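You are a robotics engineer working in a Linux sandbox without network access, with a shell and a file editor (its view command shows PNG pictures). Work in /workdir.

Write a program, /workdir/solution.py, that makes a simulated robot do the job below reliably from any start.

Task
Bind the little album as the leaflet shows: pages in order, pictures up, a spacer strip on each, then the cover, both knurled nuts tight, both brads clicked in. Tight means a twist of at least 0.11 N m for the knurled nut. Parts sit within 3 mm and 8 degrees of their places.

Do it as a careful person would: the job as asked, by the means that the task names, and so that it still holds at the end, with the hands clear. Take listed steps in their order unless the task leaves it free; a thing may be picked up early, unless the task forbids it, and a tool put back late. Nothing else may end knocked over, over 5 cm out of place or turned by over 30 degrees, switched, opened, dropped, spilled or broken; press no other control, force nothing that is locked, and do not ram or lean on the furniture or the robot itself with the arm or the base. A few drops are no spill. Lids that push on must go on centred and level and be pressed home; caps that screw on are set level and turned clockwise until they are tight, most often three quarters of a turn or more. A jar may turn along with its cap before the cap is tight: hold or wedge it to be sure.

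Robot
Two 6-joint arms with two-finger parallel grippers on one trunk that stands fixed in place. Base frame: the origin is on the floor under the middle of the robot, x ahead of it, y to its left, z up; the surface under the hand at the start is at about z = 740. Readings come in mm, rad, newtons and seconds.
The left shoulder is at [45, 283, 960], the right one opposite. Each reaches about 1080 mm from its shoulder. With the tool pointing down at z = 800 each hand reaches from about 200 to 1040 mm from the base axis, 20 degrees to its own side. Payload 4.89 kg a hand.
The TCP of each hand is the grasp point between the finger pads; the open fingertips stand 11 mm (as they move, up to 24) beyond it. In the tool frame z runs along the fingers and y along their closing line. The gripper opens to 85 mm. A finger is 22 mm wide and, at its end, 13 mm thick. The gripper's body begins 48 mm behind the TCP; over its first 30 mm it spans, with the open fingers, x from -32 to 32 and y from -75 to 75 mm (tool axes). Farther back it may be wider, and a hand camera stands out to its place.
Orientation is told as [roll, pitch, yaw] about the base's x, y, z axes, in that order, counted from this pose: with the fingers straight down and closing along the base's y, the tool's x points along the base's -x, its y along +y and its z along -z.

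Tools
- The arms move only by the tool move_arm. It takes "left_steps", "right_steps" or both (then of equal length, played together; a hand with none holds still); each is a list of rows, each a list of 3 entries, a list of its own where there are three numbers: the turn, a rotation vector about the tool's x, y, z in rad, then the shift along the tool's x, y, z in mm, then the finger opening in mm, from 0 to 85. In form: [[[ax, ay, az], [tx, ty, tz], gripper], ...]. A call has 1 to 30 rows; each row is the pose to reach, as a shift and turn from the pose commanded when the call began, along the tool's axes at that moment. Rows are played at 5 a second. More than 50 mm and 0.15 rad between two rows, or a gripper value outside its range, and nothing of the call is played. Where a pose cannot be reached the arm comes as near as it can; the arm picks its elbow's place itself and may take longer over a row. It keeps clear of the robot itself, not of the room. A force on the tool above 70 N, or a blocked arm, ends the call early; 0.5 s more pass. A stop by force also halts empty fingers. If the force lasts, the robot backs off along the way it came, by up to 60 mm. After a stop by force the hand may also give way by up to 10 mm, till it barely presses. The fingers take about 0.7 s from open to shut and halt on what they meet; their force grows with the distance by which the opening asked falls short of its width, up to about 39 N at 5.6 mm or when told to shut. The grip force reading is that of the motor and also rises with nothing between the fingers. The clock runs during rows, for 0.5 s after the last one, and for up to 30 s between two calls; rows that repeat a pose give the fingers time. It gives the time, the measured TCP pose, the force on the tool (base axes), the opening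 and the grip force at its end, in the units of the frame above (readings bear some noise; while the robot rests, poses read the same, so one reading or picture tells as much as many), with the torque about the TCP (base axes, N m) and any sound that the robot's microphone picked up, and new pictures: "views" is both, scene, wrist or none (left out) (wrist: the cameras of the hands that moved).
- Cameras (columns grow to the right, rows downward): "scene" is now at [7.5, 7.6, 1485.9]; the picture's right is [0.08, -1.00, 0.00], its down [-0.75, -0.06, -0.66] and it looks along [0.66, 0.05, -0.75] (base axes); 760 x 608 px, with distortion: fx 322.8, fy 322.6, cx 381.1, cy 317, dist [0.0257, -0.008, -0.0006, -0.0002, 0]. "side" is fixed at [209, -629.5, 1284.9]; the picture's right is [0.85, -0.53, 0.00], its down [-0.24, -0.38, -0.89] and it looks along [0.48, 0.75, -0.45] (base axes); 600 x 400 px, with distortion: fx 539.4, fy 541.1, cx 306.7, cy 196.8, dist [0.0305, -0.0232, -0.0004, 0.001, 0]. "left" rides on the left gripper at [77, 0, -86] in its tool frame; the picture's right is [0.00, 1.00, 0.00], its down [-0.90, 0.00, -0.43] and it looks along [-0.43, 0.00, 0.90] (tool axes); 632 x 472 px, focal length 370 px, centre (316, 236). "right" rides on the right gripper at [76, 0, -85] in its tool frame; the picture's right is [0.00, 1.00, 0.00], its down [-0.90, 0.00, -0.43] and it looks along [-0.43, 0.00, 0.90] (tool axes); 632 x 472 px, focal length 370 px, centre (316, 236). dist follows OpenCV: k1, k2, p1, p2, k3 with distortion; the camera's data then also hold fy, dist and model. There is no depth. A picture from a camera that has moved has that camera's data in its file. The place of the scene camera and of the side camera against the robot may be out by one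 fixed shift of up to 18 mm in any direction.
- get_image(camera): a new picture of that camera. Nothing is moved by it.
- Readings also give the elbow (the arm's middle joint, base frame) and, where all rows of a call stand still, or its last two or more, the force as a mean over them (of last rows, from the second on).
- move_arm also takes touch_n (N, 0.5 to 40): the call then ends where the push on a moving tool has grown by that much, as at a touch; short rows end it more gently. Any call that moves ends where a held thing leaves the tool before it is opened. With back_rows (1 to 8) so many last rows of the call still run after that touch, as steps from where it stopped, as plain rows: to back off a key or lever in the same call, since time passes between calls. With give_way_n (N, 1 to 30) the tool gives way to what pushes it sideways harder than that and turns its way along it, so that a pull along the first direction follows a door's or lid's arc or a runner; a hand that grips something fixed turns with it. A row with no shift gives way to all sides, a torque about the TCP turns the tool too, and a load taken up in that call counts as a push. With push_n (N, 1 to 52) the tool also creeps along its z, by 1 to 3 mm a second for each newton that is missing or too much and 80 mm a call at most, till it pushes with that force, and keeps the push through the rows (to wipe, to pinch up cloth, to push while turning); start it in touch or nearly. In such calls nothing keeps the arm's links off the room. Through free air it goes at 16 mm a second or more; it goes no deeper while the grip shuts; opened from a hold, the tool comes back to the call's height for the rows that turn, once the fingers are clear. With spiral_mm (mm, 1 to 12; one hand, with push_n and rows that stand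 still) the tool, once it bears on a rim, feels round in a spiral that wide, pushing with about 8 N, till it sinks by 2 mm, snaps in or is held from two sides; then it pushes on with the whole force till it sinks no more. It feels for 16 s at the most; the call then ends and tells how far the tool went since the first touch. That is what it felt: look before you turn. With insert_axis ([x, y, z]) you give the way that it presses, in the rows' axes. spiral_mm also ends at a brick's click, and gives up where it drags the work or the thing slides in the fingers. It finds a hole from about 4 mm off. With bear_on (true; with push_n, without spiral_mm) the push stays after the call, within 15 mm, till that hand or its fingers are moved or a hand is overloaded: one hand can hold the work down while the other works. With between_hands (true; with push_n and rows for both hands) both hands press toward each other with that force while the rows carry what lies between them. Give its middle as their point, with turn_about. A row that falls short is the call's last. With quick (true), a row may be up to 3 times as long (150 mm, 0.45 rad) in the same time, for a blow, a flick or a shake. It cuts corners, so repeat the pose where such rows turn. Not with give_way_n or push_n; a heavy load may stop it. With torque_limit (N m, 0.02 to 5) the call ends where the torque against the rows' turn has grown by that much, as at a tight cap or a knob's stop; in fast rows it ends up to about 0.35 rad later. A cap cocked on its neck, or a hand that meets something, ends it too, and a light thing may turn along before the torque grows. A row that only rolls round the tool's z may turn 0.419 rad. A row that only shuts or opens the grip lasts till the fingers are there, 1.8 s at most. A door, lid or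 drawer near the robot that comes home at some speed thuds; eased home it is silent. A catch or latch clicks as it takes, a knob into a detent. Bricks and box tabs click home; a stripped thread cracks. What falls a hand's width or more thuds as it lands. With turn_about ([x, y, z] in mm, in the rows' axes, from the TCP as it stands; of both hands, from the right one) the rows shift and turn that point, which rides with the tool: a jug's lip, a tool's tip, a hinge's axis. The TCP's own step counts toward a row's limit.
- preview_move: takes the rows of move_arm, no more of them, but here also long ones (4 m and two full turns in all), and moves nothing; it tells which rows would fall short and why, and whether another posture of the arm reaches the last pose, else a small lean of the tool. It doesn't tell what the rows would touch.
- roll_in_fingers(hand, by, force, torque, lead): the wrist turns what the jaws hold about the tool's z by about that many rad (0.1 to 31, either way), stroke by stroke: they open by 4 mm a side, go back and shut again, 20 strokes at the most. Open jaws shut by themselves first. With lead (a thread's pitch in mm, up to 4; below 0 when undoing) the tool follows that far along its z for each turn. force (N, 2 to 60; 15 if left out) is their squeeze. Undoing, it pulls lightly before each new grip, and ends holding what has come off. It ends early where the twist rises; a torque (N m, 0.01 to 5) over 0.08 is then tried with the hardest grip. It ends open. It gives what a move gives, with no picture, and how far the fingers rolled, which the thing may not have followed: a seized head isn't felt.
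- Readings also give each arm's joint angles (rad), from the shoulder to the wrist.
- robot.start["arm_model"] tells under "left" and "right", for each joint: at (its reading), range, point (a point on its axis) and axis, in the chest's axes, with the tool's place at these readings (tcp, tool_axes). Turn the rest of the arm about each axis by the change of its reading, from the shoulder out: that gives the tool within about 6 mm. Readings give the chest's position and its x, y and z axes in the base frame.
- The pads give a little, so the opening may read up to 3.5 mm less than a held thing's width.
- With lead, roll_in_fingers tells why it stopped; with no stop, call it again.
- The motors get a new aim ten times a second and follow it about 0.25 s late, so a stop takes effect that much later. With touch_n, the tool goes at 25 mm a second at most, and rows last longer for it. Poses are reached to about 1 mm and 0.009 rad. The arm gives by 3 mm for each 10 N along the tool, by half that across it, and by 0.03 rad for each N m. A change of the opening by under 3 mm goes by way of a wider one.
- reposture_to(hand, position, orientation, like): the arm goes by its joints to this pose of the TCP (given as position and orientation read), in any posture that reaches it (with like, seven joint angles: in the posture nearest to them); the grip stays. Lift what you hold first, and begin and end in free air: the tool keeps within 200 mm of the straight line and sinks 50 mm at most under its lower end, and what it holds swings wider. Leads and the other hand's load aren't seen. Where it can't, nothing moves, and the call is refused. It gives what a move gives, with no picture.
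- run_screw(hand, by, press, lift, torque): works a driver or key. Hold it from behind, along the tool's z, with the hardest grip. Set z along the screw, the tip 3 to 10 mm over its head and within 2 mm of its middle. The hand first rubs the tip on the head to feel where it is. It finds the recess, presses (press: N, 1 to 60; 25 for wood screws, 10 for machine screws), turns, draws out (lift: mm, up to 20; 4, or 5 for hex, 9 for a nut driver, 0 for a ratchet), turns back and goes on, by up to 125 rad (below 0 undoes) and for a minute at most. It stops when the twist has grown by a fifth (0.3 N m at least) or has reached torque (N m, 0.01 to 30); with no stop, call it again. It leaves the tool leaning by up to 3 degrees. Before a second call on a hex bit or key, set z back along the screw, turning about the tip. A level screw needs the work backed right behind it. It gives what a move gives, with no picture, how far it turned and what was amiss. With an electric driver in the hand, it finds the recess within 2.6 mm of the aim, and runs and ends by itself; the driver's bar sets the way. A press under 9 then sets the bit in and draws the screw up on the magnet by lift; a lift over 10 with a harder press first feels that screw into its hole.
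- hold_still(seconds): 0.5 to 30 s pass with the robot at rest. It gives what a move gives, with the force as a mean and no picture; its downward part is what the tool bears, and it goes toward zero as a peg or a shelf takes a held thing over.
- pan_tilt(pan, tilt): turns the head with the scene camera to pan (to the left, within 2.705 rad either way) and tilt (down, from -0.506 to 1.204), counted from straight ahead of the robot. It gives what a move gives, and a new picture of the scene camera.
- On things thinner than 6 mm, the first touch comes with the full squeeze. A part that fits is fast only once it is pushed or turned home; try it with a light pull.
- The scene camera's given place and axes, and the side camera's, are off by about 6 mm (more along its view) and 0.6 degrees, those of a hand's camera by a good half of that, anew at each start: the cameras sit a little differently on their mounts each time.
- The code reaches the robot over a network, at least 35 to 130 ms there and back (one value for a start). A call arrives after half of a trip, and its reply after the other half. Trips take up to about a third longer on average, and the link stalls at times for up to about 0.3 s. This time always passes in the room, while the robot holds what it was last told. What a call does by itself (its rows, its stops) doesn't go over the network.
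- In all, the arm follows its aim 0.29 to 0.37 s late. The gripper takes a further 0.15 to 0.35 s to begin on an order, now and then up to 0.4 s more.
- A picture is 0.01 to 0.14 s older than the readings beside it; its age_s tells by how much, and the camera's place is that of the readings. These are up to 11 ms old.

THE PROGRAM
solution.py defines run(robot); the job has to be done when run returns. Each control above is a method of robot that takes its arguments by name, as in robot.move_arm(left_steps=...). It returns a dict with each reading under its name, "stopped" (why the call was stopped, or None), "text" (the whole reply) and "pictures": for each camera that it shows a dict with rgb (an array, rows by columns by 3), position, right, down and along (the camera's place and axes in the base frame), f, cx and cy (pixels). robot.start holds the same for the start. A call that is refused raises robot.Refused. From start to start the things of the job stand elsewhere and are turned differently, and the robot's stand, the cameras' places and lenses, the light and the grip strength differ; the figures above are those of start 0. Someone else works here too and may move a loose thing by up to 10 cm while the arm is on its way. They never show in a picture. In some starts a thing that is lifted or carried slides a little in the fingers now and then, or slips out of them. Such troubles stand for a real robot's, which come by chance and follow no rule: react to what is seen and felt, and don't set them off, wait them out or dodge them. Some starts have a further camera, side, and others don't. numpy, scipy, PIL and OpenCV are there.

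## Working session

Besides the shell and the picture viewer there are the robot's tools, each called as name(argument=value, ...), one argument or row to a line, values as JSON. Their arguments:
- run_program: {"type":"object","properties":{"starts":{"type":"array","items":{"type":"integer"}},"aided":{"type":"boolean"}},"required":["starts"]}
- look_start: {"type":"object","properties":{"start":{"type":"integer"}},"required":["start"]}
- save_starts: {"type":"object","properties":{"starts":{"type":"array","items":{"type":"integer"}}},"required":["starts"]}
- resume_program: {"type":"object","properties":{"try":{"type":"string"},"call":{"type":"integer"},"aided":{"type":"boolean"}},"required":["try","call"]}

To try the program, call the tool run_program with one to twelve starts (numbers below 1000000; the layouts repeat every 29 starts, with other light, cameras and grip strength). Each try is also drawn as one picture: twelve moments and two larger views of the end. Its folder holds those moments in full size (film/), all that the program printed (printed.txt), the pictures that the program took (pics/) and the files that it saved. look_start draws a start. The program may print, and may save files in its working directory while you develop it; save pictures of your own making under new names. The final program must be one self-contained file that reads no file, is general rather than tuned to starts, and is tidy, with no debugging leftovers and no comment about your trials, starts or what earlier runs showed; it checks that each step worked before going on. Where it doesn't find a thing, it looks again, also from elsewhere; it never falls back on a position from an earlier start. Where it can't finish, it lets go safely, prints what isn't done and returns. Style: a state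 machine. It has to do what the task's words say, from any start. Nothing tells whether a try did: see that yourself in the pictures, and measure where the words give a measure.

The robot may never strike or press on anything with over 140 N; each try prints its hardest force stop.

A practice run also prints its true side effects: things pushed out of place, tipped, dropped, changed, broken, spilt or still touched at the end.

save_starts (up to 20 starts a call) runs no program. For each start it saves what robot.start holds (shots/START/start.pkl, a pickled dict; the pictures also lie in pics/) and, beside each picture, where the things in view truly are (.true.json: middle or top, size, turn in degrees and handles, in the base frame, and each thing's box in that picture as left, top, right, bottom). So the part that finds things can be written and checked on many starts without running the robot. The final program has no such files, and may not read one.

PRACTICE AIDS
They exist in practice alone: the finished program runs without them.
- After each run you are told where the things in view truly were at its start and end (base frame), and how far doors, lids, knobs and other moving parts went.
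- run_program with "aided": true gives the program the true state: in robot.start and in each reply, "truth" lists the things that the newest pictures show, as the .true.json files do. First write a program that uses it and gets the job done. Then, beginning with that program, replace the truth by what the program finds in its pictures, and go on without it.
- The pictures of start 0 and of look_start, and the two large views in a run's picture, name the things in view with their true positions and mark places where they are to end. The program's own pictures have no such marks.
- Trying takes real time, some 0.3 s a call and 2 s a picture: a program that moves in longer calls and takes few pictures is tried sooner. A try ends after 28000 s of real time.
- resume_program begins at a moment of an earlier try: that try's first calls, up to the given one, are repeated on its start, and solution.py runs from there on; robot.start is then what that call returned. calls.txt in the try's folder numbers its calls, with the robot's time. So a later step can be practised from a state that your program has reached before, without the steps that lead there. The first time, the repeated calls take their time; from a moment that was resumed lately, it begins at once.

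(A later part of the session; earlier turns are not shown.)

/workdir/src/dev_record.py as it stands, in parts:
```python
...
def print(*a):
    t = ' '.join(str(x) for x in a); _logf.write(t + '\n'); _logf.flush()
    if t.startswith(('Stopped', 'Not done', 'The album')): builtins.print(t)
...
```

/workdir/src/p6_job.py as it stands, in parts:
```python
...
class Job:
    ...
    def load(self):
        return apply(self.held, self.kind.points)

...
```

```bash
cd /workdir; for s in 42 35 39; do echo == $s; grep -h "measure" runs/023_start$s/log.txt | cut -c1-420; done
```

```text
== 42
   #288 t690 r n15 g14 {'torque_limit': 0.07} [752.5, 69.0, 823.3] [0.0, -0.002, 1.546] w 21.5 29.4 F [1.4, -0.1, 0.0] Tz -0.1 ['stopped in row 6 (right hand): the torque grew by the amount asked; the commanded pose is now the measured one']
   #292 t698 r n25 g14 {'torque_limit': 0.17} [752.6, 68.9, 823.5] [0.0, -0.001, 0.988] w 21.5 29.4 F [-0.5, 0.3, 0.0] Tz -0.03 ['stopped in row 9 (right hand): the torque grew by the amount asked; the commanded pose is now the measured one']
   #344 t812 r n15 g14 {'torque_limit': 0.07} [753.5, 141.3, 822.8] [-0.001, 0.002, 2.054] w 21.2 30.5 F [-1.3, 0.5, -0.6] Tz -0.1 ['stopped in row 5 (right hand): the torque grew by the amount asked; the commanded pose is now the measured one']
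   #348 t820 r n25 g14 {'torque_limit': 0.17} [753.6, 141.2, 822.8] [-0.002, 0.003, 0.911] w 21.4 26.5 F [0.0, 0.5, 0.3] Tz -0.07 ['stopped in row 11 (right hand): the torque grew by the amount asked; the commanded pose is now the measured on']
 * measure start [(-90.0, 793.0), (82.0, 801.0)] [ 0.02 -0.02 -0.02 -0.01 -0.02 -0.02]
   #365 t843 r n30 g0 {'torque_limit': 0.05} [752.8, 69.2, 823.8] [0.002, 0.0, -0.032] w 22.7 38.0 F [0.7, -0.3, -0.5] Tz -0.03 ['stopped in row 2 (right hand): the torque grew by the amount asked; the commanded pose is now the measured one']
 * measure 0.050 hand turned 1 w 22.700 22.700 g 38.000 T -0.030 [-0.06 -0.01] stopped in row 2 (ri [] [(-89.0, 793.0), (81.0, 801.0)]
   #371 t850 r n30 g0 {'torque_limit': 0.08} [752.8, 69.2, 823.9] [0.002, 0.0, -0.061] w 22.7 37.8 F [0.6, -0.2, 0.1] Tz -0.09 ['stopped in row 3 (right hand): the torque grew by the amount asked; the commanded pose is now the measured one']
 * measure 0.080 hand turned 2 w 22.700 22.700 g 37.800 T -0.090 [-0.06 -0.04] stopped in row 3 (ri [] [(-89.0, 793.0), (80.0, 801.0)]
   #377 t857 r n30 g0 {'torque_limit': 0.11} [752.7, 69.2, 824.0] [0.002, 0.0, -0.092] w 22.6 38.1 F [0.8, -0.2, 0.8] Tz -0.06 ['stopped in row 3 (right hand): the torque grew by the amount asked; the commanded pose is now the measured one']
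 * measure 0.110 hand turned 2 w 22.600 22.600 g 38.100 T -0.060 [-0.04 -0.06] stopped in row 3 (ri [] [(-89.0, 793.0), (78.0, 801.0)]
   #383 t864 r n30 g0 {'torque_limit': 0.14} [752.5, 69.2, 824.1] [0.002, 0.0, -0.131] w 22.8 38.1 F [0.4, -0.3, 0.9] Tz -0.04 ['stopped in row 3 (right hand): the torque grew by the amount asked; the commanded pose is now the measured one']
 * measure 0.140 hand turned 2 w 22.800 22.800 g 38.100 T -0.040 [-0.03 -0.04] stopped in row 3 (ri [] [(-89.0, 793.0), (75.0, 801.0)]
   #389 t870 r n30 g0 {'torque_limit': 0.17} [752.7, 69.0, 824.1] [0.002, 0.002, -0.206] w 23.0 37.9 F [1.3, 0.7, 0.2] Tz -0.1 ['stopped in row 4 (right hand): the torque grew by the amount asked; the commanded pose is now the measured one']
 * measure 0.170 hand turned 4 w 23.000 23.000 g 37.900 T -0.100 [-0.06 -0.03] stopped in row 4 (ri [] [(-89.0, 793.0), (71.0, 801.0)]
   #395 t878 r n30 g0 {'torque_limit': 0.2} [751.9, 69.4, 824.4] [0.002, -0.002, -0.339] w 22.8 37.5 F [-0.3, 1.0, -0.1] Tz -0.06 ['stopped in row 5 (right hand): the torque grew by the amount asked; the commanded pose is now the measured one']
 * measure 0.200 hand turned 8 w 22.800 22.800 g 37.500 T -0.060 [-0.05 -0.03] stopped in row 5 (ri [] [(-90.0, 793.0), (63.0, 801.0)]
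   #403 t887 r n30 g0 {'torque_limit': 0.24} [752.1, 68.6, 824.0] [0.004, 0.0, -0.447] w 22.8 37.5 F [0.3, -0.6, 0.6] Tz -0.07 ['stopped in row 4 (right hand): the torque grew by the amount asked; the commanded pose is now the measured one']
 * measure 0.240 hand turned 6 w 22.800 22.800 g 37.500 T -0.070 [-0.06 -0.05] stopped in row 4 (ri [] [(-90.0, 793.0), (57.0, 801.0)]
   #409 t895 r n30 g0 {'torque_limit': 0.28} [752.2, 68.8, 824.0] [0.003, 0.0, -0.646] w 22.8 38.1 F [0.4, 0.5, -0.2] Tz -0.15 ['stopped in row 7 (right hand): the torque grew by the amount asked; the commanded pose is now the measured one']
 * measure 0.280 hand turned 12 w 22.800 22.800 g 38.100 T -0.150 [-0.04 -0.04] stopped in row 7 (ri [] [(-90.0, 793.0), (45.0, 801.0)]
   #415 t904 r n30 g0 {'torque_limit': 0.33} [752.2, 68.8, 824.1] [0.004, 0.0, -0.817] w 22.9 37.3 F [-0.3, -0.5, -0.5] Tz -0.08 ['stopped in row 6 (right hand): the torque grew by the amount asked; the commanded pose is now the measured one']
 * measure 0.330 hand turned 10 w 22.900 22.900 g 37.300 T -0.080 [-0.03 -0.02] stopped in row 6 (ri [] [(-91.0, 793.0), (35.0, 801.0)]
   #422 t919 r n30 g0 {'torque_limit': 0.4} [752.4, 69.0, 824.3] [-0.002, -0.002, 1.4] w 21.9 37.6 F [-0.1, 0.5, -0.1] Tz -0.05 ['stopped in row 26 (right hand): the torque grew by the amount asked; the commanded pose is now the measured on']
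 * measure 0.400 hand turned 53 w 23.000 21.900 g 37.600 T -0.050 [-0.02 -0.03] stopped in row 26 (r [] [(-90.0, 792.0), (14.0, 801.0)]
   #428 t928 r n30 g0 {'torque_limit': 0.5} [752.7, 69.2, 824.1] [-0.001, -0.002, 1.007] w 21.8 37.9 F [-0.1, -0.5, 0.2] Tz -0.01 ['stopped in row 12 (right hand): the torque grew by the amount asked; the commanded pose is now the measured on']
 * measure 0.500 hand turned 23 w 21.800 21.800 g 37.900 T -0.010 [-0.04  0.  ] stopped in row 12 (r [] [(-91.0, 792.0), (-8.0, 801.0)]
 * measure 0.600 hand turned 68 w 21.500 22.700 g 37.800 T 0.290 [0.16 0.14]  [] [(-91.0, 792.0), (-17.0, 801.0)]
 * measure start [(-91.0, 792.0), (164.0, 801.0)] [-0.01  0.   -0.02  0.01 -0.04  0.02]
 * measure roll 0.110 ['fingers rolled: 0.017', 'strokes: 2', 'stopped: the twist at the wrist rose to the torque asked for'] [(-90.0, 792.0), (144.0, 801.0)]
 * measure roll 0.130 ['fingers rolled: 0.017', 'strokes: 2', 'stopped: the twist at the wrist rose to the torque asked for'] [(-89.0, 792.0), (136.0, 801.0)]
 * measure roll 0.180 ['fingers rolled: 0.017', 'strokes: 2', 'stopped: the twist at the wrist rose to the torque asked for'] [(-89.0, 792.0), (129.0, 801.0)]
   #458 t1006 r n30 g0 {'torque_limit': 0.05} [753.3, 140.8, 824.1] [0.0, 0.009, -0.51] w 21.4 37.9 F [0.1, -0.1, -0.2] Tz -0.06 ['stopped in row 2 (right hand): the torque grew by the amount asked; the commanded pose is now the measured one']
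 * measure 0.050 hand turned 1 w 21.400 21.400 g 37.900 T -0.060 [-0.03 -0.05] stopped in row 2 (ri [] [(-89.0, 792.0), (129.0, 801.0)]
   #466 t1014 r n30 g0 {'torque_limit': 0.08} [753.6, 140.6, 823.4] [0.004, 0.0, -0.539] w 21.2 37.8 F [-0.4, 1.0, 0.1] Tz -0.05 ['stopped in row 3 (right hand): the torque grew by the amount asked; the commanded pose is now the measured one']
 * measure 0.080 hand turned 2 w 21.200 21.200 g 37.800 T -0.050 [-0.04 -0.01] stopped in row 3 (ri [] [(-89.0, 792.0), (127.0, 801.0)]
   #472 t1021 r n30 g0 {'torque_limit': 0.11} [753.9, 140.3, 823.5] [0.003, 0.0, -0.574] w 21.3 38.4 F [-0.1, 1.0, 0.3] Tz -0.13 ['stopped in row 3 (right hand): the torque grew by the amount asked; the commanded pose is now the measured one']
 * measure 0.110 hand turned 2 w 21.300 21.300 g 38.400 T -0.130 [-0.02 -0.08] stopped in row 3 (ri [] [(-89.0, 792.0), (125.0, 801.0)]
   #480 t1030 r n30 g0 {'torque_limit': 0.14} [753.1, 140.9, 823.7] [0.002, 0.0, -0.599] w 21.1 37.3 F [-1.8, 0.4, -0.3] Tz -0.2 ['stopped in row 3 (right hand): the torque grew by the amount asked; the commanded pose is now the measured one']
 * measure 0.140 hand turned 2 w 21.100 21.100 g 37.300 T -0.200 [-0.12 -0.05] stopped in row 3 (ri [] [(-89.0, 792.0), (124.0, 801.0)]
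   #486 t1036 r n30 g0 {'torque_limit': 0.17} [753.4, 140.8, 823.8] [0.002, 0.0, -0.637] w 21.1 37.8 F [-1.2, -0.4, 0.1] Tz -0.16 ['stopped in row 3 (right hand): the torque grew by the amount asked; the commanded pose is now the measured one']
 * measure 0.170 hand turned 2 w 21.100 21.100 g 37.800 T -0.160 [-0.09 -0.06] stopped in row 3 (ri [] [(-90.0, 792.0), (122.0, 801.0)]
   #492 t1042 r n30 g0 {'torque_limit': 0.2} [753.4, 140.8, 823.7] [0.002, 0.0, -0.677] w 20.9 37.9 F [-0.7, -0.3, 0.0] Tz -0.18 ['stopped in row 3 (right hand): the torque grew by the amount asked; the commanded pose is now the measured one']
 * measure 0.200 hand turned 3 w 20.900 20.900 g 37.900 T -0.180 [-0.09 -0.05] stopped in row 3 (ri [] [(-90.0, 792.0), (119.0, 801.0)]
   #499 t1052 r n30 g0 {'torque_limit': 0.24} [753.4, 141.0, 823.6] [0.0, 0.002, 2.422] w 21.6 37.8 F [-0.7, 0.0, 0.9] Tz -0.11 ['stopped in row 3 (right hand): the torque grew by the amount asked; the commanded pose is now the measured one']
 * measure 0.240 hand turned 3 w 21.600 21.600 g 37.800 T -0.110 [-0.08 -0.03] stopped in row 3 (ri [] [(-90.0, 792.0), (117.0, 801.0)]
   #505 t1059 r n30 g0 {'torque_limit': 0.28} [753.5, 141.0, 823.6] [0.0, 0.002, 2.33] w 21.5 37.8 F [0.6, 0.1, -0.8] Tz -0.05 ['stopped in row 4 (right hand): the torque grew by the amount asked; the commanded pose is now the measured one']
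 * measure 0.280 hand turned 5 w 21.500 21.500 g 37.800 T -0.050 [-0.08  0.  ] stopped in row 4 (ri [] [(-90.0, 792.0), (112.0, 801.0)]
   #511 t1066 r n30 g0 {'torque_limit': 0.33} [753.5, 141.0, 823.7] [0.0, 0.002, 2.185] w 21.7 37.9 F [-1.2, 0.4, -0.8] Tz -0.14 ['stopped in row 5 (right hand): the torque grew by the amount asked; the commanded pose is now the measured one']
 * measure 0.330 hand turned 8 w 21.000 21.700 g 37.900 T -0.140 [-0.01 -0.05] stopped in row 5 (ri [] [(-90.0, 792.0), (104.0, 801.0)]
   #517 t1076 r n30 g0 {'torque_limit': 0.4} [753.4, 141.1, 823.7] [0.0, 0.003, 1.807] w 21.5 37.8 F [-0.8, 0.2, 0.1] Tz -0.13 ['stopped in row 12 (right hand): the torque grew by the amount asked; the commanded pose is now the measured on']
 * measure 0.400 hand turned 22 w 21.500 21.500 g 37.800 T -0.130 [-0.08 -0.02] stopped in row 12 (r [] [(-90.0, 792.0), (83.0, 801.0)]
   #523 t1085 r n30 g0 {'torque_limit': 0.5} [753.7, 141.3, 823.7] [-0.001, 0.003, 1.381] w 22.0 38.2 F [0.3, 0.0, 0.1] Tz -0.07 ['stopped in row 13 (right hand): the torque grew by the amount asked; the commanded pose is now the measured on']
 * measure 0.500 hand turned 25 w 22.000 22.000 g 38.200 T -0.070 [-0.05 -0.03] stopped in row 13 (r [] [(-90.0, 792.0), (59.0, 801.0)]
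 * measure 0.600 hand turned 68 w 21.600 22.600 g 38.000 T 0.310 [0.19 0.19]  [] [(-91.0, 792.0), (51.0, 801.0)]
== 35
   #99 t264 r n5 g8 {'push_n': 6, 'spiral_mm': 3} [703.0, 55.2, 792.8] [-0.007, 0.0, 1.58] w 7.2 0.1 F [-1.2, -0.1, 0.0] Tz 0.0 ['the right tool went since the first touch: [-1.1, 0.2, -0.3]', 'stopped in row 5 (right hand): the held thing left the tool; the commanded pose is now the measured one']
   #252 t594 r n4 g14 {'views': 'wrist'} [625.8, -7.4, 827.5] [-0.002, 0.0, 0.009] w 14.8 0.0 F [0.7, 1.1, 0.8] Tz -0.02 ['stopped in row 2 (right hand): the held thing left the tool; the commanded pose is now the measured one']
   #260 t614 r n3 g14  [614.4, -5.9, 817.0] [0.0, -0.002, 0.009] w 14.5 0.0 F [-0.6, 0.1, 0.6] Tz -0.03 ['stopped in row 3 (right hand): the held thing left the tool; the commanded pose is now the measured one']
   #310 t723 r n15 g14 {'torque_limit': 0.07} [701.8, 20.7, 823.4] [-0.002, 0.004, 1.651] w 21.3 25.2 F [0.9, 0.0, -0.6] Tz -0.08 ['stopped in row 6 (right hand): the torque grew by the amount asked; the commanded pose is now the measured one']
   #314 t730 r n25 g14 {'torque_limit': 0.17} [701.5, 20.7, 823.4] [-0.003, 0.0, 0.982] w 22.9 22.3 F [0.3, 0.4, 0.9] Tz -0.02 ['stopped in row 9 (right hand): the torque grew by the amount asked; the commanded pose is now the measured one']
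   #365 t843 r n15 g14 {'torque_limit': 0.07} [701.9, 93.3, 824.2] [-0.002, -0.004, 0.442] w 21.1 26.4 F [-0.5, 0.4, 0.0] Tz -0.06 ['stopped in row 9 (right hand): the torque grew by the amount asked; the commanded pose is now the measured one']
   #371 t854 r n25 g14 {'torque_limit': 0.17} [701.8, 92.9, 824.1] [-0.002, -0.003, 0.79] w 21.4 25.1 F [-0.9, -0.2, -0.3] Tz -0.07 ['stopped in row 13 (right hand): the torque grew by the amount asked; the commanded pose is now the measured on']
 * measure start [(-90.0, 793.0), (91.0, 801.0)] [ 0.02 -0.01 -0.02 -0.02  0.02 -0.03]
   #388 t876 r n30 g0 {'torque_limit': 0.05} [702.0, 20.6, 824.1] [0.003, 0.002, 0.001] w 23.3 27.4 F [0.2, 0.0, -0.2] Tz -0.09 ['stopped in row 2 (right hand): the torque grew by the amount asked; the commanded pose is now the measured one']
 * measure 0.050 hand turned 0 w 23.300 23.300 g 27.400 T -0.090 [-0.04 -0.03] stopped in row 2 (ri [] [(-89.0, 793.0), (91.0, 801.0)]
   #394 t883 r n30 g0 {'torque_limit': 0.08} [702.0, 20.6, 824.1] [0.003, 0.004, -0.026] w 23.0 28.0 F [-0.1, -0.2, 0.2] Tz -0.05 ['stopped in row 3 (right hand): the torque grew by the amount asked; the commanded pose is now the measured one']
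 * measure 0.080 hand turned 2 w 23.000 23.000 g 28.000 T -0.050 [-0.01 -0.01] stopped in row 3 (ri [] [(-90.0, 793.0), (91.0, 801.0)]
   #400 t892 r n30 g0 {'torque_limit': 0.11} [701.9, 20.3, 824.2] [0.002, 0.004, -0.402] w 21.3 27.3 F [0.8, 0.8, 1.0] Tz -0.08 ['stopped in row 11 (right hand): the torque grew by the amount asked; the commanded pose is now the measured on']
 * measure 0.110 hand turned 22 w 23.000 21.300 g 27.300 T -0.080 [-0.03 -0.05] stopped in row 11 (r [] [(-90.0, 793.0), (90.0, 801.0)]
   #406 t898 r n30 g0 {'torque_limit': 0.14} [701.8, 20.3, 824.2] [0.002, 0.003, -0.463] w 21.1 27.5 F [0.1, 0.5, 0.7] Tz -0.07 ['stopped in row 4 (right hand): the torque grew by the amount asked; the commanded pose is now the measured one']
 * measure 0.140 hand turned 4 w 21.100 21.100 g 27.500 T -0.070 [-0.03  0.04] stopped in row 4 (ri [] [(-90.0, 793.0), (86.0, 801.0)]
   #412 t905 r n30 g0 {'torque_limit': 0.17} [701.7, 20.2, 824.2] [0.002, 0.003, -0.581] w 21.4 28.0 F [-0.5, -0.5, 0.1] Tz -0.04 ['stopped in row 4 (right hand): the torque grew by the amount asked; the commanded pose is now the measured one']
 * measure 0.170 hand turned 7 w 21.400 21.400 g 28.000 T -0.040 [-0.05 -0.02] stopped in row 4 (ri [] [(-91.0, 793.0), (80.0, 801.0)]
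   #418 t913 r n30 g0 {'torque_limit': 0.2} [701.7, 20.2, 824.2] [0.002, 0.003, -0.731] w 21.0 28.0 F [1.2, 0.3, -0.3] Tz -0.05 ['stopped in row 6 (right hand): the torque grew by the amount asked; the commanded pose is now the measured one']
 * measure 0.200 hand turned 9 w 21.000 21.000 g 28.000 T -0.050 [-0.03  0.01] stopped in row 6 (ri [] [(-90.0, 793.0), (71.0, 801.0)]
   #424 t921 r n30 g0 {'torque_limit': 0.24} [701.8, 20.2, 824.3] [0.002, 0.003, -0.931] w 21.3 27.6 F [1.1, -0.6, 1.5] Tz -0.11 ['stopped in row 7 (right hand): the torque grew by the amount asked; the commanded pose is now the measured one']
 * measure 0.240 hand turned 12 w 21.300 21.300 g 27.600 T -0.110 [-0.06 -0.03] stopped in row 7 (ri [] [(-90.0, 793.0), (60.0, 801.0)]
   #432 t932 r n30 g0 {'torque_limit': 0.28} [702.0, 20.8, 822.9] [0.005, -0.005, 2.032] w 21.9 28.0 F [-0.2, 0.4, -0.3] Tz -0.03 ['stopped in row 6 (right hand): the torque grew by the amount asked; the commanded pose is now the measured one']
 * measure 0.280 hand turned 10 w 21.100 21.900 g 28.000 T -0.030 [-0.02 -0.02] stopped in row 6 (ri [] [(-91.0, 793.0), (51.0, 801.0)]
   #439 t942 r n30 g0 {'torque_limit': 0.33} [701.8, 20.4, 823.9] [0.005, -0.005, 1.695] w 22.0 27.6 F [0.6, 0.3, 0.6] Tz -0.02 ['stopped in row 11 (right hand): the torque grew by the amount asked; the commanded pose is now the measured on']
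 * measure 0.330 hand turned 19 w 22.000 22.000 g 27.600 T -0.020 [0.01 0.01] stopped in row 11 (r [] [(-91.0, 792.0), (31.0, 801.0)]
 * measure 0.400 hand turned 68 w 21.600 23.200 g 28.000 T 0.150 [0.15 0.1 ]  [] [(-91.0, 792.0), (26.0, 801.0)]
 * measure 0.500 hand turned 69 w 23.300 21.800 g 27.700 T 0.070 [0.02 0.  ]  [] [(-89.0, 792.0), (26.0, 801.0)]
 * measure 0.600 hand turned 68 w 21.700 23.100 g 27.700 T 0.170 [0.13 0.11]  [] [(-90.0, 792.0), (22.0, 801.0)]
 * measure start [(-90.0, 792.0), (158.0, 801.0)] [ 0.03  0.   -0.02  0.03 -0.01  0.  ]
 * measure roll 0.110 ['fingers rolled: 0.017', 'strokes: 2', 'stopped: the twist at the wrist rose to the torque asked for'] [(-90.0, 792.0), (151.0, 801.0)]
 * measure roll 0.130 ['fingers rolled: 0.017', 'strokes: 2', 'stopped: the twist at the wrist rose to the torque asked for'] [(-89.0, 792.0), (144.0, 801.0)]
 * measure roll 0.180 ['fingers rolled: 0.017', 'strokes: 2', 'stopped: the twist at the wrist rose to the torque asked for'] [(-90.0, 792.0), (134.0, 801.0)]
   #480 t1044 r n30 g0 {'torque_limit': 0.05} [701.3, 92.6, 823.8] [-0.002, -0.002, -0.426] w 21.2 27.6 F [-0.6, 0.7, -0.5] Tz -0.05 ['stopped in row 2 (right hand): the torque grew by the amount asked; the commanded pose is now the measured one']
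 * measure 0.050 hand turned 1 w 21.200 21.200 g 27.600 T -0.050 [-0.05 -0.03] stopped in row 2 (ri [] [(-90.0, 792.0), (134.0, 801.0)]
   #486 t1050 r n30 g0 {'torque_limit': 0.08} [701.4, 92.6, 823.8] [-0.002, -0.002, -0.454] w 21.4 27.9 F [0.3, 0.2, -0.2] Tz -0.09 ['stopped in row 3 (right hand): the torque grew by the amount asked; the commanded pose is now the measured one']
 * measure 0.080 hand turned 2 w 21.000 21.400 g 27.900 T -0.090 [0.   0.01] stopped in row 3 (ri [] [(-90.0, 792.0), (132.0, 801.0)]
   #492 t1056 r n30 g0 {'torque_limit': 0.11} [701.5, 92.5, 823.9] [-0.002, -0.002, -0.48] w 21.6 28.4 F [0.4, 0.6, -0.4] Tz -0.09 ['stopped in row 3 (right hand): the torque grew by the amount asked; the commanded pose is now the measured one']
 * measure 0.110 hand turned 2 w 21.100 21.600 g 28.400 T -0.090 [ 0.01 -0.01] stopped in row 3 (ri [] [(-90.0, 792.0), (131.0, 801.0)]
   #498 t1062 r n30 g0 {'torque_limit': 0.14} [701.5, 92.6, 823.9] [-0.001, -0.002, -0.515] w 21.3 27.9 F [0.7, 0.1, 0.0] Tz -0.07 ['stopped in row 3 (right hand): the torque grew by the amount asked; the commanded pose is now the measured one']
 * measure 0.140 hand turned 2 w 21.400 21.300 g 27.900 T -0.070 [-0.04  0.  ] stopped in row 3 (ri [] [(-90.0, 792.0), (129.0, 801.0)]
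   #504 t1069 r n30 g0 {'torque_limit': 0.17} [701.5, 92.6, 823.9] [-0.002, -0.002, -0.55] w 21.4 27.7 F [0.1, -0.4, -0.1] Tz -0.03 ['stopped in row 3 (right hand): the torque grew by the amount asked; the commanded pose is now the measured one']
 * measure 0.170 hand turned 2 w 21.300 21.400 g 27.700 T -0.030 [-0.06 -0.05] stopped in row 3 (ri [] [(-90.0, 792.0), (127.0, 801.0)]
   #510 t1075 r n30 g0 {'torque_limit': 0.2} [701.4, 92.6, 823.9] [-0.002, -0.004, -0.585] w 21.2 27.6 F [1.3, 0.2, 0.3] Tz -0.07 ['stopped in row 3 (right hand): the torque grew by the amount asked; the commanded pose is now the measured one']
 * measure 0.200 hand turned 2 w 21.200 21.200 g 27.600 T -0.070 [-0.02 -0.06] stopped in row 3 (ri [] [(-90.0, 792.0), (125.0, 801.0)]
   #516 t1081 r n30 g0 {'torque_limit': 0.24} [701.4, 92.7, 823.9] [-0.002, -0.003, -0.639] w 21.7 27.7 F [0.5, 0.4, -0.5] Tz -0.03 ['stopped in row 4 (right hand): the torque grew by the amount asked; the commanded pose is now the measured one']
 * measure 0.240 hand turned 3 w 21.300 21.700 g 27.700 T -0.030 [-0.03 -0.02] stopped in row 4 (ri [] [(-90.0, 792.0), (122.0, 801.0)]
   #522 t1088 r n30 g0 {'torque_limit': 0.28} [701.5, 92.8, 823.9] [-0.002, -0.004, -0.763] w 21.7 27.6 F [0.3, -0.7, -0.6] Tz -0.05 ['stopped in row 4 (right hand): the torque grew by the amount asked; the commanded pose is now the measured one']
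 * measure 0.280 hand turned 7 w 21.700 21.700 g 27.600 T -0.050 [0.01 0.01] stopped in row 4 (ri [] [(-91.0, 792.0), (115.0, 801.0)]
   #529 t1098 r n30 g0 {'torque_limit': 0.33} [701.6, 93.2, 823.7] [0.0, 0.003, 2.113] w 21.5 27.9 F [0.0, 0.1, 0.8] Tz -0.02 ['stopped in row 8 (right hand): the torque grew by the amount asked; the commanded pose is now the measured one']
 * measure 0.330 hand turned 16 w 21.500 21.500 g 27.900 T -0.020 [-0.03 -0.02] stopped in row 8 (ri [] [(-91.0, 792.0), (101.0, 801.0)]
 * measure 0.400 hand turned 69 w 21.800 23.000 g 27.600 T 0.150 [0.12 0.11]  [] [(-91.0, 792.0), (92.0, 801.0)]
 * measure 0.500 hand turned 69 w 22.500 22.200 g 27.600 T -0.060 [-0.03 -0.03]  [] [(-91.0, 792.0), (90.0, 801.0)]
 * measure 0.600 hand turned 68 w 21.800 22.900 g 27.500 T 0.170 [0.16 0.09]  [] [(-91.0, 792.0), (88.0, 801.0)]
== 39
   #37 t116 l n9 g48 {'views': 'wrist'} [718.8, 140.4, 831.9] [0.0, 0.002, 1.576] w 48.2 0.0 F [-0.9, 1.6, -1.0] Tz 0.02 ['stopped in row 6 (left hand): the held thing left the tool; the commanded pose is now the measured one']
   #150 t386 r n11 g8 {'views': 'wrist'} [752.9, -4.4, 839.6] [-0.002, -0.002, -1.555] w 8.2 0.1 F [0.1, 0.7, -0.1] Tz 0.0 ['stopped in row 11 (right hand): the held thing left the tool; the commanded pose is now the measured one']
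   #350 t822 r n15 g14 {'torque_limit': 0.07} [751.3, -32.4, 822.5] [0.0, 0.0, 2.674] w 21.1 20.6 F [0.6, 0.4, 1.0] Tz -0.07 ['stopped in row 3 (right hand): the torque grew by the amount asked; the commanded pose is now the measured one']
   #355 t833 r n25 g14 {'torque_limit': 0.17} [751.3, -32.7, 823.8] [0.002, 0.001, 0.688] w 21.7 20.2 F [0.1, -0.4, 0.2] Tz -0.03 ['stopped in row 12 (right hand): the torque grew by the amount asked; the commanded pose is now the measured on']
   #410 t980 r n15 g14 {'torque_limit': 0.07} [750.0, 38.9, 822.4] [-0.002, 0.002, 0.121] w 21.3 22.4 F [-0.6, -1.3, 0.1] Tz -0.05 ['stopped in row 10 (right hand): the torque grew by the amount asked; the commanded pose is now the measured on']
   #415 t990 r n25 g14 {'torque_limit': 0.17} [751.4, 39.3, 823.1] [-0.001, 0.005, 0.543] w 21.1 21.1 F [-0.4, 0.2, 0.9] Tz -0.1 ['stopped in row 16 (right hand): the torque grew by the amount asked; the commanded pose is now the measured on']
 * measure start [(-89.0, 793.0), (19.0, 801.0)] [-0.02  0.    0.01  0.   -0.03 -0.01]
   #433 t1014 r n30 g0 {'torque_limit': 0.05} [750.9, -33.0, 823.7] [-0.002, -0.003, -0.049] w 21.2 23.2 F [0.5, -0.4, 0.2] Tz -0.08 ['stopped in row 3 (right hand): the torque grew by the amount asked; the commanded pose is now the measured one']
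 * measure 0.050 hand turned 3 w 21.500 21.200 g 23.200 T -0.080 [-0.02 -0.02] stopped in row 3 (ri [] [(-90.0, 793.0), (20.0, 802.0)]
   #441 t1023 r n30 g0 {'torque_limit': 0.08} [751.0, -33.1, 823.4] [-0.003, 0.0, -0.056] w 21.2 22.9 F [2.0, -0.6, 0.4] Tz -0.08 ['stopped in row 2 (right hand): the torque grew by the amount asked; the commanded pose is now the measured one']
 * measure 0.080 hand turned 1 w 21.200 21.200 g 22.900 T -0.080 [-0.03 -0.01] stopped in row 2 (ri [] [(-90.0, 793.0), (19.0, 801.0)]
   #448 t1030 r n30 g0 {'torque_limit': 0.11} [751.1, -33.1, 823.4] [-0.007, 0.0, -0.084] w 21.1 22.7 F [0.8, -1.3, 0.2] Tz -0.07 ['stopped in row 3 (right hand): the torque grew by the amount asked; the commanded pose is now the measured one']
 * measure 0.110 hand turned 2 w 21.100 21.100 g 22.700 T -0.070 [-0.04 -0.03] stopped in row 3 (ri [] [(-90.0, 793.0), (18.0, 801.0)]
   #455 t1037 r n30 g0 {'torque_limit': 0.14} [750.6, -33.1, 823.4] [-0.005, 0.002, -0.159] w 21.1 22.7 F [-0.4, -1.2, -0.7] Tz -0.07 ['stopped in row 3 (right hand): the torque grew by the amount asked; the commanded pose is now the measured one']
 * measure 0.140 hand turned 4 w 21.100 21.100 g 22.700 T -0.070 [-0.03 -0.02] stopped in row 3 (ri [] [(-90.0, 793.0), (14.0, 801.0)]
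   #463 t1047 r n30 g0 {'torque_limit': 0.17} [750.6, -33.2, 824.6] [-0.003, 0.0, -0.321] w 21.5 22.7 F [0.4, 0.9, -0.1] Tz -0.07 ['stopped in row 5 (right hand): the torque grew by the amount asked; the commanded pose is now the measured one']
 * measure 0.170 hand turned 10 w 21.000 21.500 g 22.700 T -0.070 [-0.02  0.  ] stopped in row 5 (ri [] [(-90.0, 793.0), (5.0, 801.0)]
   #470 t1056 r n30 g0 {'torque_limit': 0.2} [750.9, -33.3, 823.5] [-0.007, 0.0, -0.535] w 20.9 23.1 F [0.6, -0.7, -0.4] Tz -0.08 ['stopped in row 8 (right hand): the torque grew by the amount asked; the commanded pose is now the measured one']
 * measure 0.200 hand turned 12 w 21.700 20.900 g 23.100 T -0.080 [-0.07 -0.07] stopped in row 8 (ri [] [(-90.0, 793.0), (-8.0, 801.0)]
   #478 t1065 r n30 g0 {'torque_limit': 0.24} [750.1, -33.1, 823.3] [-0.002, -0.002, -0.641] w 21.5 23.1 F [-0.5, 0.4, -0.9] Tz -0.03 ['stopped in row 4 (right hand): the torque grew by the amount asked; the commanded pose is now the measured one']
 * measure 0.240 hand turned 6 w 21.500 21.500 g 23.100 T -0.030 [-0.01 -0.01] stopped in row 4 (ri [] [(-90.0, 793.0), (-13.0, 801.0)]
 * measure 0.280 hand turned 68 w 21.400 22.100 g 22.400 T 0.220 [0.14 0.11]  [] [(-91.0, 793.0), (-31.0, 801.0)]
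 * measure 0.330 hand turned 69 w 22.500 22.700 g 23.000 T 0.070 [0.07 0.03]  [] [(-91.0, 793.0), (-32.0, 801.0)]
 * measure 0.400 hand turned 68 w 22.800 22.000 g 22.900 T 0.160 [0.13 0.09]  [] [(-90.0, 793.0), (-34.0, 801.0)]
 * measure 0.500 hand turned 69 w 22.000 22.900 g 23.200 T 0.100 [0.07 0.08]  [] [(-91.0, 792.0), (-37.0, 801.0)]
 * measure 0.600 hand turned 68 w 22.700 22.200 g 22.700 T 0.240 [0.18 0.13]  [] [(-91.0, 792.0), (-38.0, 801.0)]
 * measure start [(-91.0, 792.0), (-82.0, 801.0)] [-0.01  0.    0.01 -0.02 -0.01 -0.01]
 * measure roll 0.110 ['fingers rolled: 0.175', 'strokes: 2', 'stopped: the twist at the wrist rose to the torque asked for'] [(-90.0, 792.0), (-87.0, 801.0)]
 * measure roll 0.130 ['fingers rolled: 0.017', 'strokes: 2', 'stopped: the twist at the wrist rose to the torque asked for'] [(-90.0, 792.0), (-94.0, 801.0)]
 * measure roll 0.180 ['fingers rolled: 0.017', 'strokes: 2', 'stopped: the twist at the wrist rose to the torque asked for'] [(-90.0, 792.0), (-106.0, 801.0)]
   #539 t1202 r n30 g0 {'torque_limit': 0.05} [751.3, 39.6, 823.3] [-0.002, -0.003, -0.677] w 21.1 22.8 F [-0.5, -0.3, -1.4] Tz -0.11 ['stopped in row 2 (right hand): the torque grew by the amount asked; the commanded pose is now the measured one']
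 * measure 0.050 hand turned 0 w 21.100 21.100 g 22.800 T -0.110 [-0.05 -0.02] stopped in row 2 (ri [] [(-90.0, 792.0), (-106.0, 801.0)]
   #545 t1208 r n30 g0 {'torque_limit': 0.08} [750.8, 39.2, 822.9] [-0.002, -0.004, -0.686] w 21.2 22.2 F [-0.7, -1.0, 0.0] Tz -0.07 ['stopped in row 2 (right hand): the torque grew by the amount asked; the commanded pose is now the measured one']
 * measure 0.080 hand turned 1 w 21.200 21.200 g 22.200 T -0.070 [-0.04 -0.02] stopped in row 2 (ri [] [(-90.0, 792.0), (-106.0, 801.0)]
   #551 t1214 r n30 g0 {'torque_limit': 0.11} [750.7, 39.0, 822.9] [-0.004, -0.004, -0.714] w 21.6 23.1 F [-0.3, 0.4, 0.8] Tz -0.08 ['stopped in row 3 (right hand): the torque grew by the amount asked; the commanded pose is now the measured one']
 * measure 0.110 hand turned 2 w 21.400 21.600 g 23.100 T -0.080 [-0.04 -0.04] stopped in row 3 (ri [] [(-90.0, 792.0), (-107.0, 801.0)]
   #559 t1222 r n30 g0 {'torque_limit': 0.14} [751.8, 39.2, 824.1] [-0.003, 0.0, -0.726] w 21.2 23.3 F [-1.3, -0.8, 0.0] Tz -0.09 ['stopped in row 3 (right hand): the torque grew by the amount asked; the commanded pose is now the measured one']
 * measure 0.140 hand turned 1 w 21.200 21.200 g 23.300 T -0.090 [-0.03 -0.03] stopped in row 3 (ri [] [(-90.0, 792.0), (-109.0, 801.0)]
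   #565 t1229 r n30 g0 {'torque_limit': 0.17} [751.4, 38.8, 824.2] [-0.005, -0.002, -0.761] w 21.3 22.7 F [-0.3, 0.3, 0.0] Tz -0.08 ['stopped in row 3 (right hand): the torque grew by the amount asked; the commanded pose is now the measured one']
 * measure 0.170 hand turned 2 w 21.300 21.300 g 22.700 T -0.080 [-0.02 -0.04] stopped in row 3 (ri [] [(-90.0, 792.0), (-110.0, 801.0)]
   #572 t1236 r n30 g0 {'torque_limit': 0.2} [751.0, 39.2, 824.0] [-0.005, -0.002, -0.79] w 21.0 23.0 F [-0.5, 0.1, 0.4] Tz -0.09 ['stopped in row 3 (right hand): the torque grew by the amount asked; the commanded pose is now the measured one']
 * measure 0.200 hand turned 2 w 21.000 21.000 g 23.000 T -0.090 [-0.04 -0.01] stopped in row 3 (ri [] [(-90.0, 792.0), (-112.0, 801.0)]
   #580 t1245 r n30 g0 {'torque_limit': 0.24} [751.4, 39.7, 824.0] [0.007, -0.004, 2.309] w 21.7 23.1 F [-1.1, -0.8, -0.5] Tz -0.05 ['stopped in row 3 (right hand): the torque grew by the amount asked; the commanded pose is now the measured one']
 * measure 0.240 hand turned 3 w 21.300 21.700 g 23.100 T -0.050 [-0.05 -0.03] stopped in row 3 (ri [] [(-90.0, 792.0), (-114.0, 801.0)]
   #588 t1255 r n30 g0 {'torque_limit': 0.28} [751.1, 39.2, 822.8] [0.002, -0.002, 2.117] w 21.7 23.0 F [-1.0, -0.2, 0.1] Tz -0.01 ['stopped in row 7 (right hand): the torque grew by the amount asked; the commanded pose is now the measured one']
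 * measure 0.280 hand turned 11 w 21.700 21.700 g 23.000 T -0.010 [0. 0.] stopped in row 7 (ri [] [(-91.0, 792.0), (-125.0, 801.0)]
 * measure 0.330 hand turned 69 w 21.700 22.800 g 22.900 T 0.160 [0.05 0.08]  [] [(-91.0, 792.0), (-134.0, 801.0)]
 * measure 0.400 hand turned 69 w 22.900 22.000 g 23.300 T -0.050 [-0.04 -0.06]  [] [(-90.0, 792.0), (-133.0, 801.0)]
 * measure 0.500 hand turned 68 w 22.400 22.700 g 23.200 T 0.170 [0.19 0.15]  [] [(-91.0, 792.0), (-137.0, 801.0)]
 * measure 0.600 hand turned 69 w 22.900 22.000 g 23.100 T -0.030 [-0.02 -0.03]  [] [(-90.0, 792.0), (-138.0, 801.0)]
```

```bash
cd /workdir; cat dev/replay.py; cat dev/off.py; cat dev/rec.py; cat dev/odd.sh; cat dev/brief.py
```

```text
# exec after dev/off.py: rebuild the views of a recorded run
class Run:
    def __init__(s, name):
        s.dir='/workdir/runs/'+name; s.C=load(s.dir); s.F=pickle.load(open(s.dir+'/frames.pkl','rb'))
    def frame(s, n):
        return [f for f in s.F if f[0]<=n][-1]
    def arm(s, n, side=None):
        name,kw,r,tag=s.C[n]; side=side or ('left' if 'left_steps' in kw else 'right')
        A=Arm(types.SimpleNamespace(start=s.C[0][2]),side)
        for sd,eye,board,felt in s.frame(n)[1]:
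            if sd==side: A.eye=eye; A.rebase(board); A.felt=felt
        A.read(r); A.aim=A.tcp.copy()
        return A
    def view(s,n): return View(s.arm(n))
    def bench(s,n):
        b=Bench(); b.placed=[(LEAFLET_STEPS[i],p) for i,p in s.frame(n)[2]]; b.refresh(); return b
def evid(v,kind,bench,place,size=300):
    layers,w=v.evidence(kind,bench)
    im=np.dstack([layers[...,0]*w, (1-w)*0.4+layers[...,0]*w, layers[...,0]*w])*255
    old=v.image; v.image=im; o=overlay(v,kind,place,size=size); v.image=old
    return o
import sys,glob,time,pickle,types
sys.path.insert(0,'/workdir/dev')
from rec import *
exec(''.join(open(f).read() for f in sorted(glob.glob('/workdir/src/p[1-9]*.py'))))
np.set_printoptions(suppress=True,linewidth=200,precision=2)
def mkview(arm,r): arm.read(r); return View(arm)
def truths(C):
    known={}
    for n,kw,r,tag in C:
        for t in r.get('truth') or []: known[t['name']]=t
    return np.array(known['purple page']['centre'])+[32,-152,-12.]
def overlay(v,kind,place,crop=True,size=300):
    im=cv2.resize(np.clip(v.image,0,255).astype(np.uint8),None,fx=3,fy=3,interpolation=cv2.INTER_CUBIC)
    for p in [p for p,_ in kind.solids]+kind.marks:
        cv2.polylines(im,[cv2.convexHull(np.round((v.project(apply(place,p))*3+1)*16).astype(np.int32))],True,(0,255,0),1,cv2.LINE_AA,4)
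    if not crop: return im
    uv=v.project(apply(place,np.vstack([p for p,_ in kind.solids])))*3; c=(uv.min(0)+uv.max(0))/2; h=(uv.max(0)-uv.min(0)).max()/2+40
    return cv2.resize(cv2.getRectSubPix(im,(int(2*h),)*2,tuple(c)),(size,size),interpolation=cv2.INTER_AREA)
def dataset(fam):
    D=pickle.load(open(f'/workdir/tmp/data_{fam}.pkl','rb'))
    for d in D:
        A=Arm(types.SimpleNamespace(start=d['start']),d['side']); A.eye,A.board,A.felt=d['cal']
        d['views']=[mkview(A,r) for r in d['replies']]
    return D
def cropat(v,im,c,r,size=200):
    uv=v.project(c); h=int(r*v.focal/norm(c-v.camera[:3,3]))
    return cv2.resize(cv2.getRectSubPix(im,(2*h,2*h),tuple(uv)),(size,size),interpolation=cv2.INTER_NEAREST)
import pickle,cv2,numpy as np
def load(run):
    import glob
    calls=[c for f in sorted(glob.glob(run+'/calls*.pkl')) for c in pickle.load(open(f,'rb'))]
    for n,kw,r,tag in calls:
        for v in r['pictures'].values(): v['rgb']=cv2.imdecode(v['rgb'],1)
    return calls
def montage(ims,cols,out='tmp/m.png',sc=1.):
    ims=[cv2.resize(i,None,fx=sc,fy=sc,interpolation=cv2.INTER_CUBIC if sc>1 else cv2.INTER_AREA) if sc!=1 else i for i in ims]
    h=max(i.shape[0] for i in ims);w=max(i.shape[1] for i in ims); n=(len(ims)+cols-1)//cols
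    M=np.zeros((n*h,cols*w,3),np.uint8)
    for k,i in enumerate(ims): M[k//cols*h:k//cols*h+i.shape[0],k%cols*w:k%cols*w+i.shape[1]]=i
    cv2.imwrite(out,M[:,:,::-1])
def label(im,t):
    im=np.ascontiguousarray(im); cv2.putText(im,t,(3,14),0,0.5,(255,0,0),1); return im
if __name__=='__main__':
    import sys
    # rec.py run cols scale crop|- [call numbers]
    C=load(sys.argv[1]); crop=None if sys.argv[4]=='-' else [int(x) for x in sys.argv[4].split(',')]
    idx=[]
    for a in sys.argv[5:]:
        idx+=list(range(int(a.split('-')[0]),int(a.split('-')[-1])+1))
    ims=[]; sc=float(sys.argv[3])
    for i in idx or range(1,len(C)):
        if i>=len(C): break
        for k,v in C[i][2]['pictures'].items():
            im=v['rgb']
            if crop: im=im[crop[1]:crop[3],crop[0]:crop[2]]
            im=cv2.resize(im,None,fx=sc,fy=sc,interpolation=cv2.INTER_CUBIC if sc>1 else cv2.INTER_AREA)
            ims.append(label(im,f'{i} {k[0]} {C[i][3][:40]}'))
    montage(ims,int(sys.argv[2]))
cd /workdir; python dev/brief.py "$@" | sed 's/([^)]*)//g' | grep -v ": F \(SURVEY F \)\?\(~0\.[0-9]* \)\?P C \(St @*K\|Th @*Ti K\|Cl @*<snap#[0-9]*> K\) *\(B[-0-9.,]* *\)\?$" | grep -v "^LOC CAL $" | cut -c1-250
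# one line per step of a run: the states it went through, with what is worth noting
import sys,re
for run in sys.argv[1:]:
    print('==',run); line=''; 
    AB=dict(FIND='F',PLAN='',PICK='P',CARRY='C',STACK='St',CHECK='K',SET_ASIDE='ASIDE',DRAG='DRAG',SURVEY='SURVEY',THREAD='Th',TIGHTEN='Ti',CLICK='Cl',LOCATE_BOARD='LOC',CALIBRATE='CAL',FINISH='FIN',GIVE_UP='GIVEUP')
    for l in open('/workdir/runs/'+run+'/log.txt'):
        w=l.split()
        if not w: continue
        if w[0]=='NEXT_STEP': print(line); line=w[-1]+' '
        elif w[0] in AB:
            if not line.split()[1:] and len(w)>2: line+=w[1][:6]+': '
            line+=AB[w[0]]+' ' if AB[w[0]] else ''
        elif l.startswith('   #'):
            if 'spiral_mm' in l: line+='@'
            if 'left the tool' in l: line+='LOST'+w[0]+' '
            m=re.search(r"heard: ([a-z ,]+)",l)
            if m: line+='<'+m.group(1)+w[0]+'> '
            if 'fell short' in l or 'falls short' in l or 'could not' in l: line+='SHORT'+w[0]+' '
        elif l.startswith(' * check'): line+='(%s) '%re.sub(r'\s+',' ',l.split(' ',5)[5].strip())
        elif l.startswith(' * board'):
            v=[float(x) for x in re.search(r'\[(.*)\]',l).group(1).split()]
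            if abs(v[0])+abs(v[1])>0.9: line+='B%.1f,%.1f '%(v[0],v[1])
        elif l.startswith(' * seen') and 'False' in l: line+='~%s '%re.search(r'tilt (\S+)',l).group(1)
        elif l.startswith(('Stopped','Traceback','The album','cpu')): line+=l.strip()+' '
    print(line)
```

```bash
cd /workdir; sh dev/odd.sh 023_start35 023_start39 | cut -c1-220 | head -90; grep -n "seen knurled\|before" runs/021_start35/log.txt | tail -22
```

```text
== 023_start35
#76 spacer: F P ASIDE F P C St @LOST#99 K  
#238 knurle: F SURVEY F P C LOST#252 F P C LOST#260 F P C Th Ti K  
#378 cpu 110.88936252500001 
== 023_start39
#18 red: F SURVEY F P C LOST#37 F ~0.16 P C St K  
#142 spacer: F P C LOST#150 K  F F ~0.24 P ASIDE F P C St @K  
#251 spacer: F ~0.08 P F P C St K  
#422 cpu 116.322764824 
719: * seen knurled nut at [-139.66    1.23    6.  ] yaw 0.81 tilt 0.00 level True agr 0.97
724: * before [0.19 0.38 0.  ] 0.000 0.989
810: * seen knurled nut at [-61.7  -47.86   6.  ] yaw 0.83 tilt 0.00 level True agr 0.89
815: * before [-0.48 -0.12  0.  ] 0.000 0.934
854: * seen knurled nut at [-52.38 -45.36   6.  ] yaw 0.00 tilt 0.00 level True agr 0.91
859: * before [-0.59  0.23  0.  ] 0.000 0.944
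872: * seen knurled nut at [ -7.73 -39.59  52.3 ] yaw 0.00 tilt 0.00 level True agr 0.88
877: * before [0.48 0.36 0.  ] 0.000 0.886
1003: * seen knurled nut at [ 20.45 -36.31  50.2 ] yaw 0.70 tilt 0.19 level False agr 0.94
1116: * seen knurled nut at [ 20.07 -36.14  51.11] yaw 0.00 tilt 0.23 level False agr 0.93
1228: * seen knurled nut at [ 20.1  -36.33  50.86] yaw 0.00 tilt 0.21 level False agr 0.93
1339: * seen knurled nut at [ 20.93 -35.8   52.26] yaw -1.18 tilt 0.55 level False agr 0.93
1344: * before [-4.69 -2.34  0.  ] 0.000 0.775
1348: * seen knurled nut at [ 19.76 -36.62  50.68] yaw 0.00 tilt 0.19 level False agr 0.94
1460: * seen knurled nut at [ 19.93 -36.48  51.41] yaw 0.00 tilt 0.26 level False agr 0.93
1573: * seen knurled nut at [ 19.61 -36.5   50.95] yaw 0.00 tilt 0.26 level False agr 0.94
1685: * seen knurled nut at [ 20.14 -36.8   50.56] yaw -0.00 tilt 0.23 level False agr 0.93
1797: * seen knurled nut at [ 20.46 -36.64  50.4 ] yaw 0.00 tilt 0.17 level False agr 0.94
1908: * seen knurled nut at [ 21.   -35.78  52.21] yaw -1.17 tilt 0.56 level False agr 0.94
1913: * before [-4.71 -2.35  0.  ] 0.000 0.774
1917: * seen knurled nut at [ 19.98 -36.48  51.15] yaw 0.00 tilt 0.22 level False agr 0.93
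2028: * seen knurled nut at [ 20.07 -36.36  50.54] yaw 0.00 tilt 0.19 level False agr 0.94
```

```bash
cd /workdir; cat > tmp/t21.py <<'E'
import pickle,glob,sys
calls=[]
for f in sorted(glob.glob('runs/%s/calls*.pkl'%sys.argv[1]),key=lambda f:int(f.split('calls')[1][:-4])): calls+=pickle.load(open(f,'rb'))
seen=set()
for n,(nm,kw,r,tag) in enumerate(calls):
    for t in r.get('truth') or []:
        if sys.argv[2] in t['name']:
            k=(tuple(round(c/4) for c in t['centre']),round(t['tilt']/10))
            if k not in seen: seen.add(k); print(n,tag,t['centre'],t['yaw'],t['tilt'])
E
python tmp/t21.py 021_start35 nut; python tmp/t21.py 023_start35 nut;  sh dev/odd.sh 021_start35 | cut -c1-200
```

```text
0  [543.0, 55.0, 755.0] -165.0 0
0  [615.0, -14.0, 755.0] 116.0 0
420 carry [614.0, -13.0, 796.0] 115.0 1
421 carry [621.0, 7.0, 755.0] 42.0 180
434 carry [542.0, 55.0, 777.0] -153.0 0
435 carry [702.0, 91.0, 820.0] -140.0 1
438 thread [702.0, 92.0, 806.0] -140.0 0
445 tighten [703.0, 92.0, 805.0] 113.0 0
462 tighten [702.0, 91.0, 802.0] -112.0 0
499 carry [621.0, 7.0, 796.0] 42.0 180
500 carry [630.0, 9.0, 755.0] 31.0 180
523 pick [629.0, 9.0, 755.0] 24.0 179
524 carry [629.0, 9.0, 809.0] 24.0 179
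525 carry [675.0, 15.0, 802.0] 17.0 180
538 pick [674.0, 16.0, 802.0] 24.0 179
539 carry [674.0, 16.0, 822.0] 24.0 179
540 carry [702.0, 19.0, 821.0] 24.0 179
541 thread [702.0, 20.0, 805.0] 24.0 179
543 thread [703.0, 20.0, 802.0] -117.0 180
557 tighten [702.0, 18.0, 802.0] 19.0 180
0  [543.0, 55.0, 755.0] -165.0 0
0  [615.0, -14.0, 755.0] 116.0 0
118 stack [614.0, -12.0, 755.0] 116.0 0
251 carry [614.0, -6.0, 755.0] 114.0 0
259 pick [613.0, -6.0, 755.0] 113.0 1
269 carry [615.0, -6.0, 785.0] 113.0 0
270 carry [702.0, 20.0, 821.0] 142.0 0
272 thread [701.0, 21.0, 806.0] 143.0 0
279 tighten [701.0, 20.0, 805.0] 19.0 0
283 tighten [702.0, 20.0, 805.0] 63.0 0
300 tighten [702.0, 21.0, 802.0] 155.0 0
327 pick [541.0, 57.0, 755.0] -155.0 0
328 carry [540.0, 56.0, 778.0] -155.0 0
329 carry [699.0, 93.0, 822.0] -141.0 0
330 carry [700.0, 93.0, 821.0] -141.0 0
331 thread [701.0, 92.0, 806.0] -141.0 0
331 thread [701.0, 20.0, 801.0] 91.0 0
332 thread [703.0, 93.0, 806.0] 70.0 0
338 tighten [702.0, 93.0, 805.0] 112.0 0
349 tighten [701.0, 93.0, 804.0] -156.0 0
360 tighten [702.0, 93.0, 802.0] -21.0 0
365 tighten [701.0, 93.0, 802.0] -177.0 0
== 021_start35
#18 red: F SURVEY F P C LOST#34 F ~0.05 P C St K  
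#55 spacer: F P C LOST#63 K  F ~0.19 P ASIDE F P C St K  
#96 yellow: F P C LOST#104 K  F P F P C St K  
#142 spacer: F P F P ASIDE F P C St @K B-1.1,0.2  
#197 spacer: F P C LOST#206 K  F ~0.32 P ASIDE F P C St K  
#240 green: F P C LOST#250 F F SURVEY F P C St K  
#298 purple: F P C LOST#306 K  F ~0.01 P C LOST#324 K  F ~0.01 P C St K  
#346 spacer: F P C LOST#352 K  F ~0.09 P ASIDE F P C St K  
#406 knurle: F SURVEY F P C LOST#421 F F P C Th Ti K  
#483 knurle: F SURVEY F P C LOST#500 F F SURVEY F SURVEY F P C LOST#525 F P C Th Ti F ~0.19 Ti F ~0.23 Ti F ~0.21 Ti F ~0.55 P F ~0.19 Ti F ~0.26 Ti F ~0.26 Ti F ~0.23 Ti F ~0.17 Ti F ~0.56 P F ~0.22 
```

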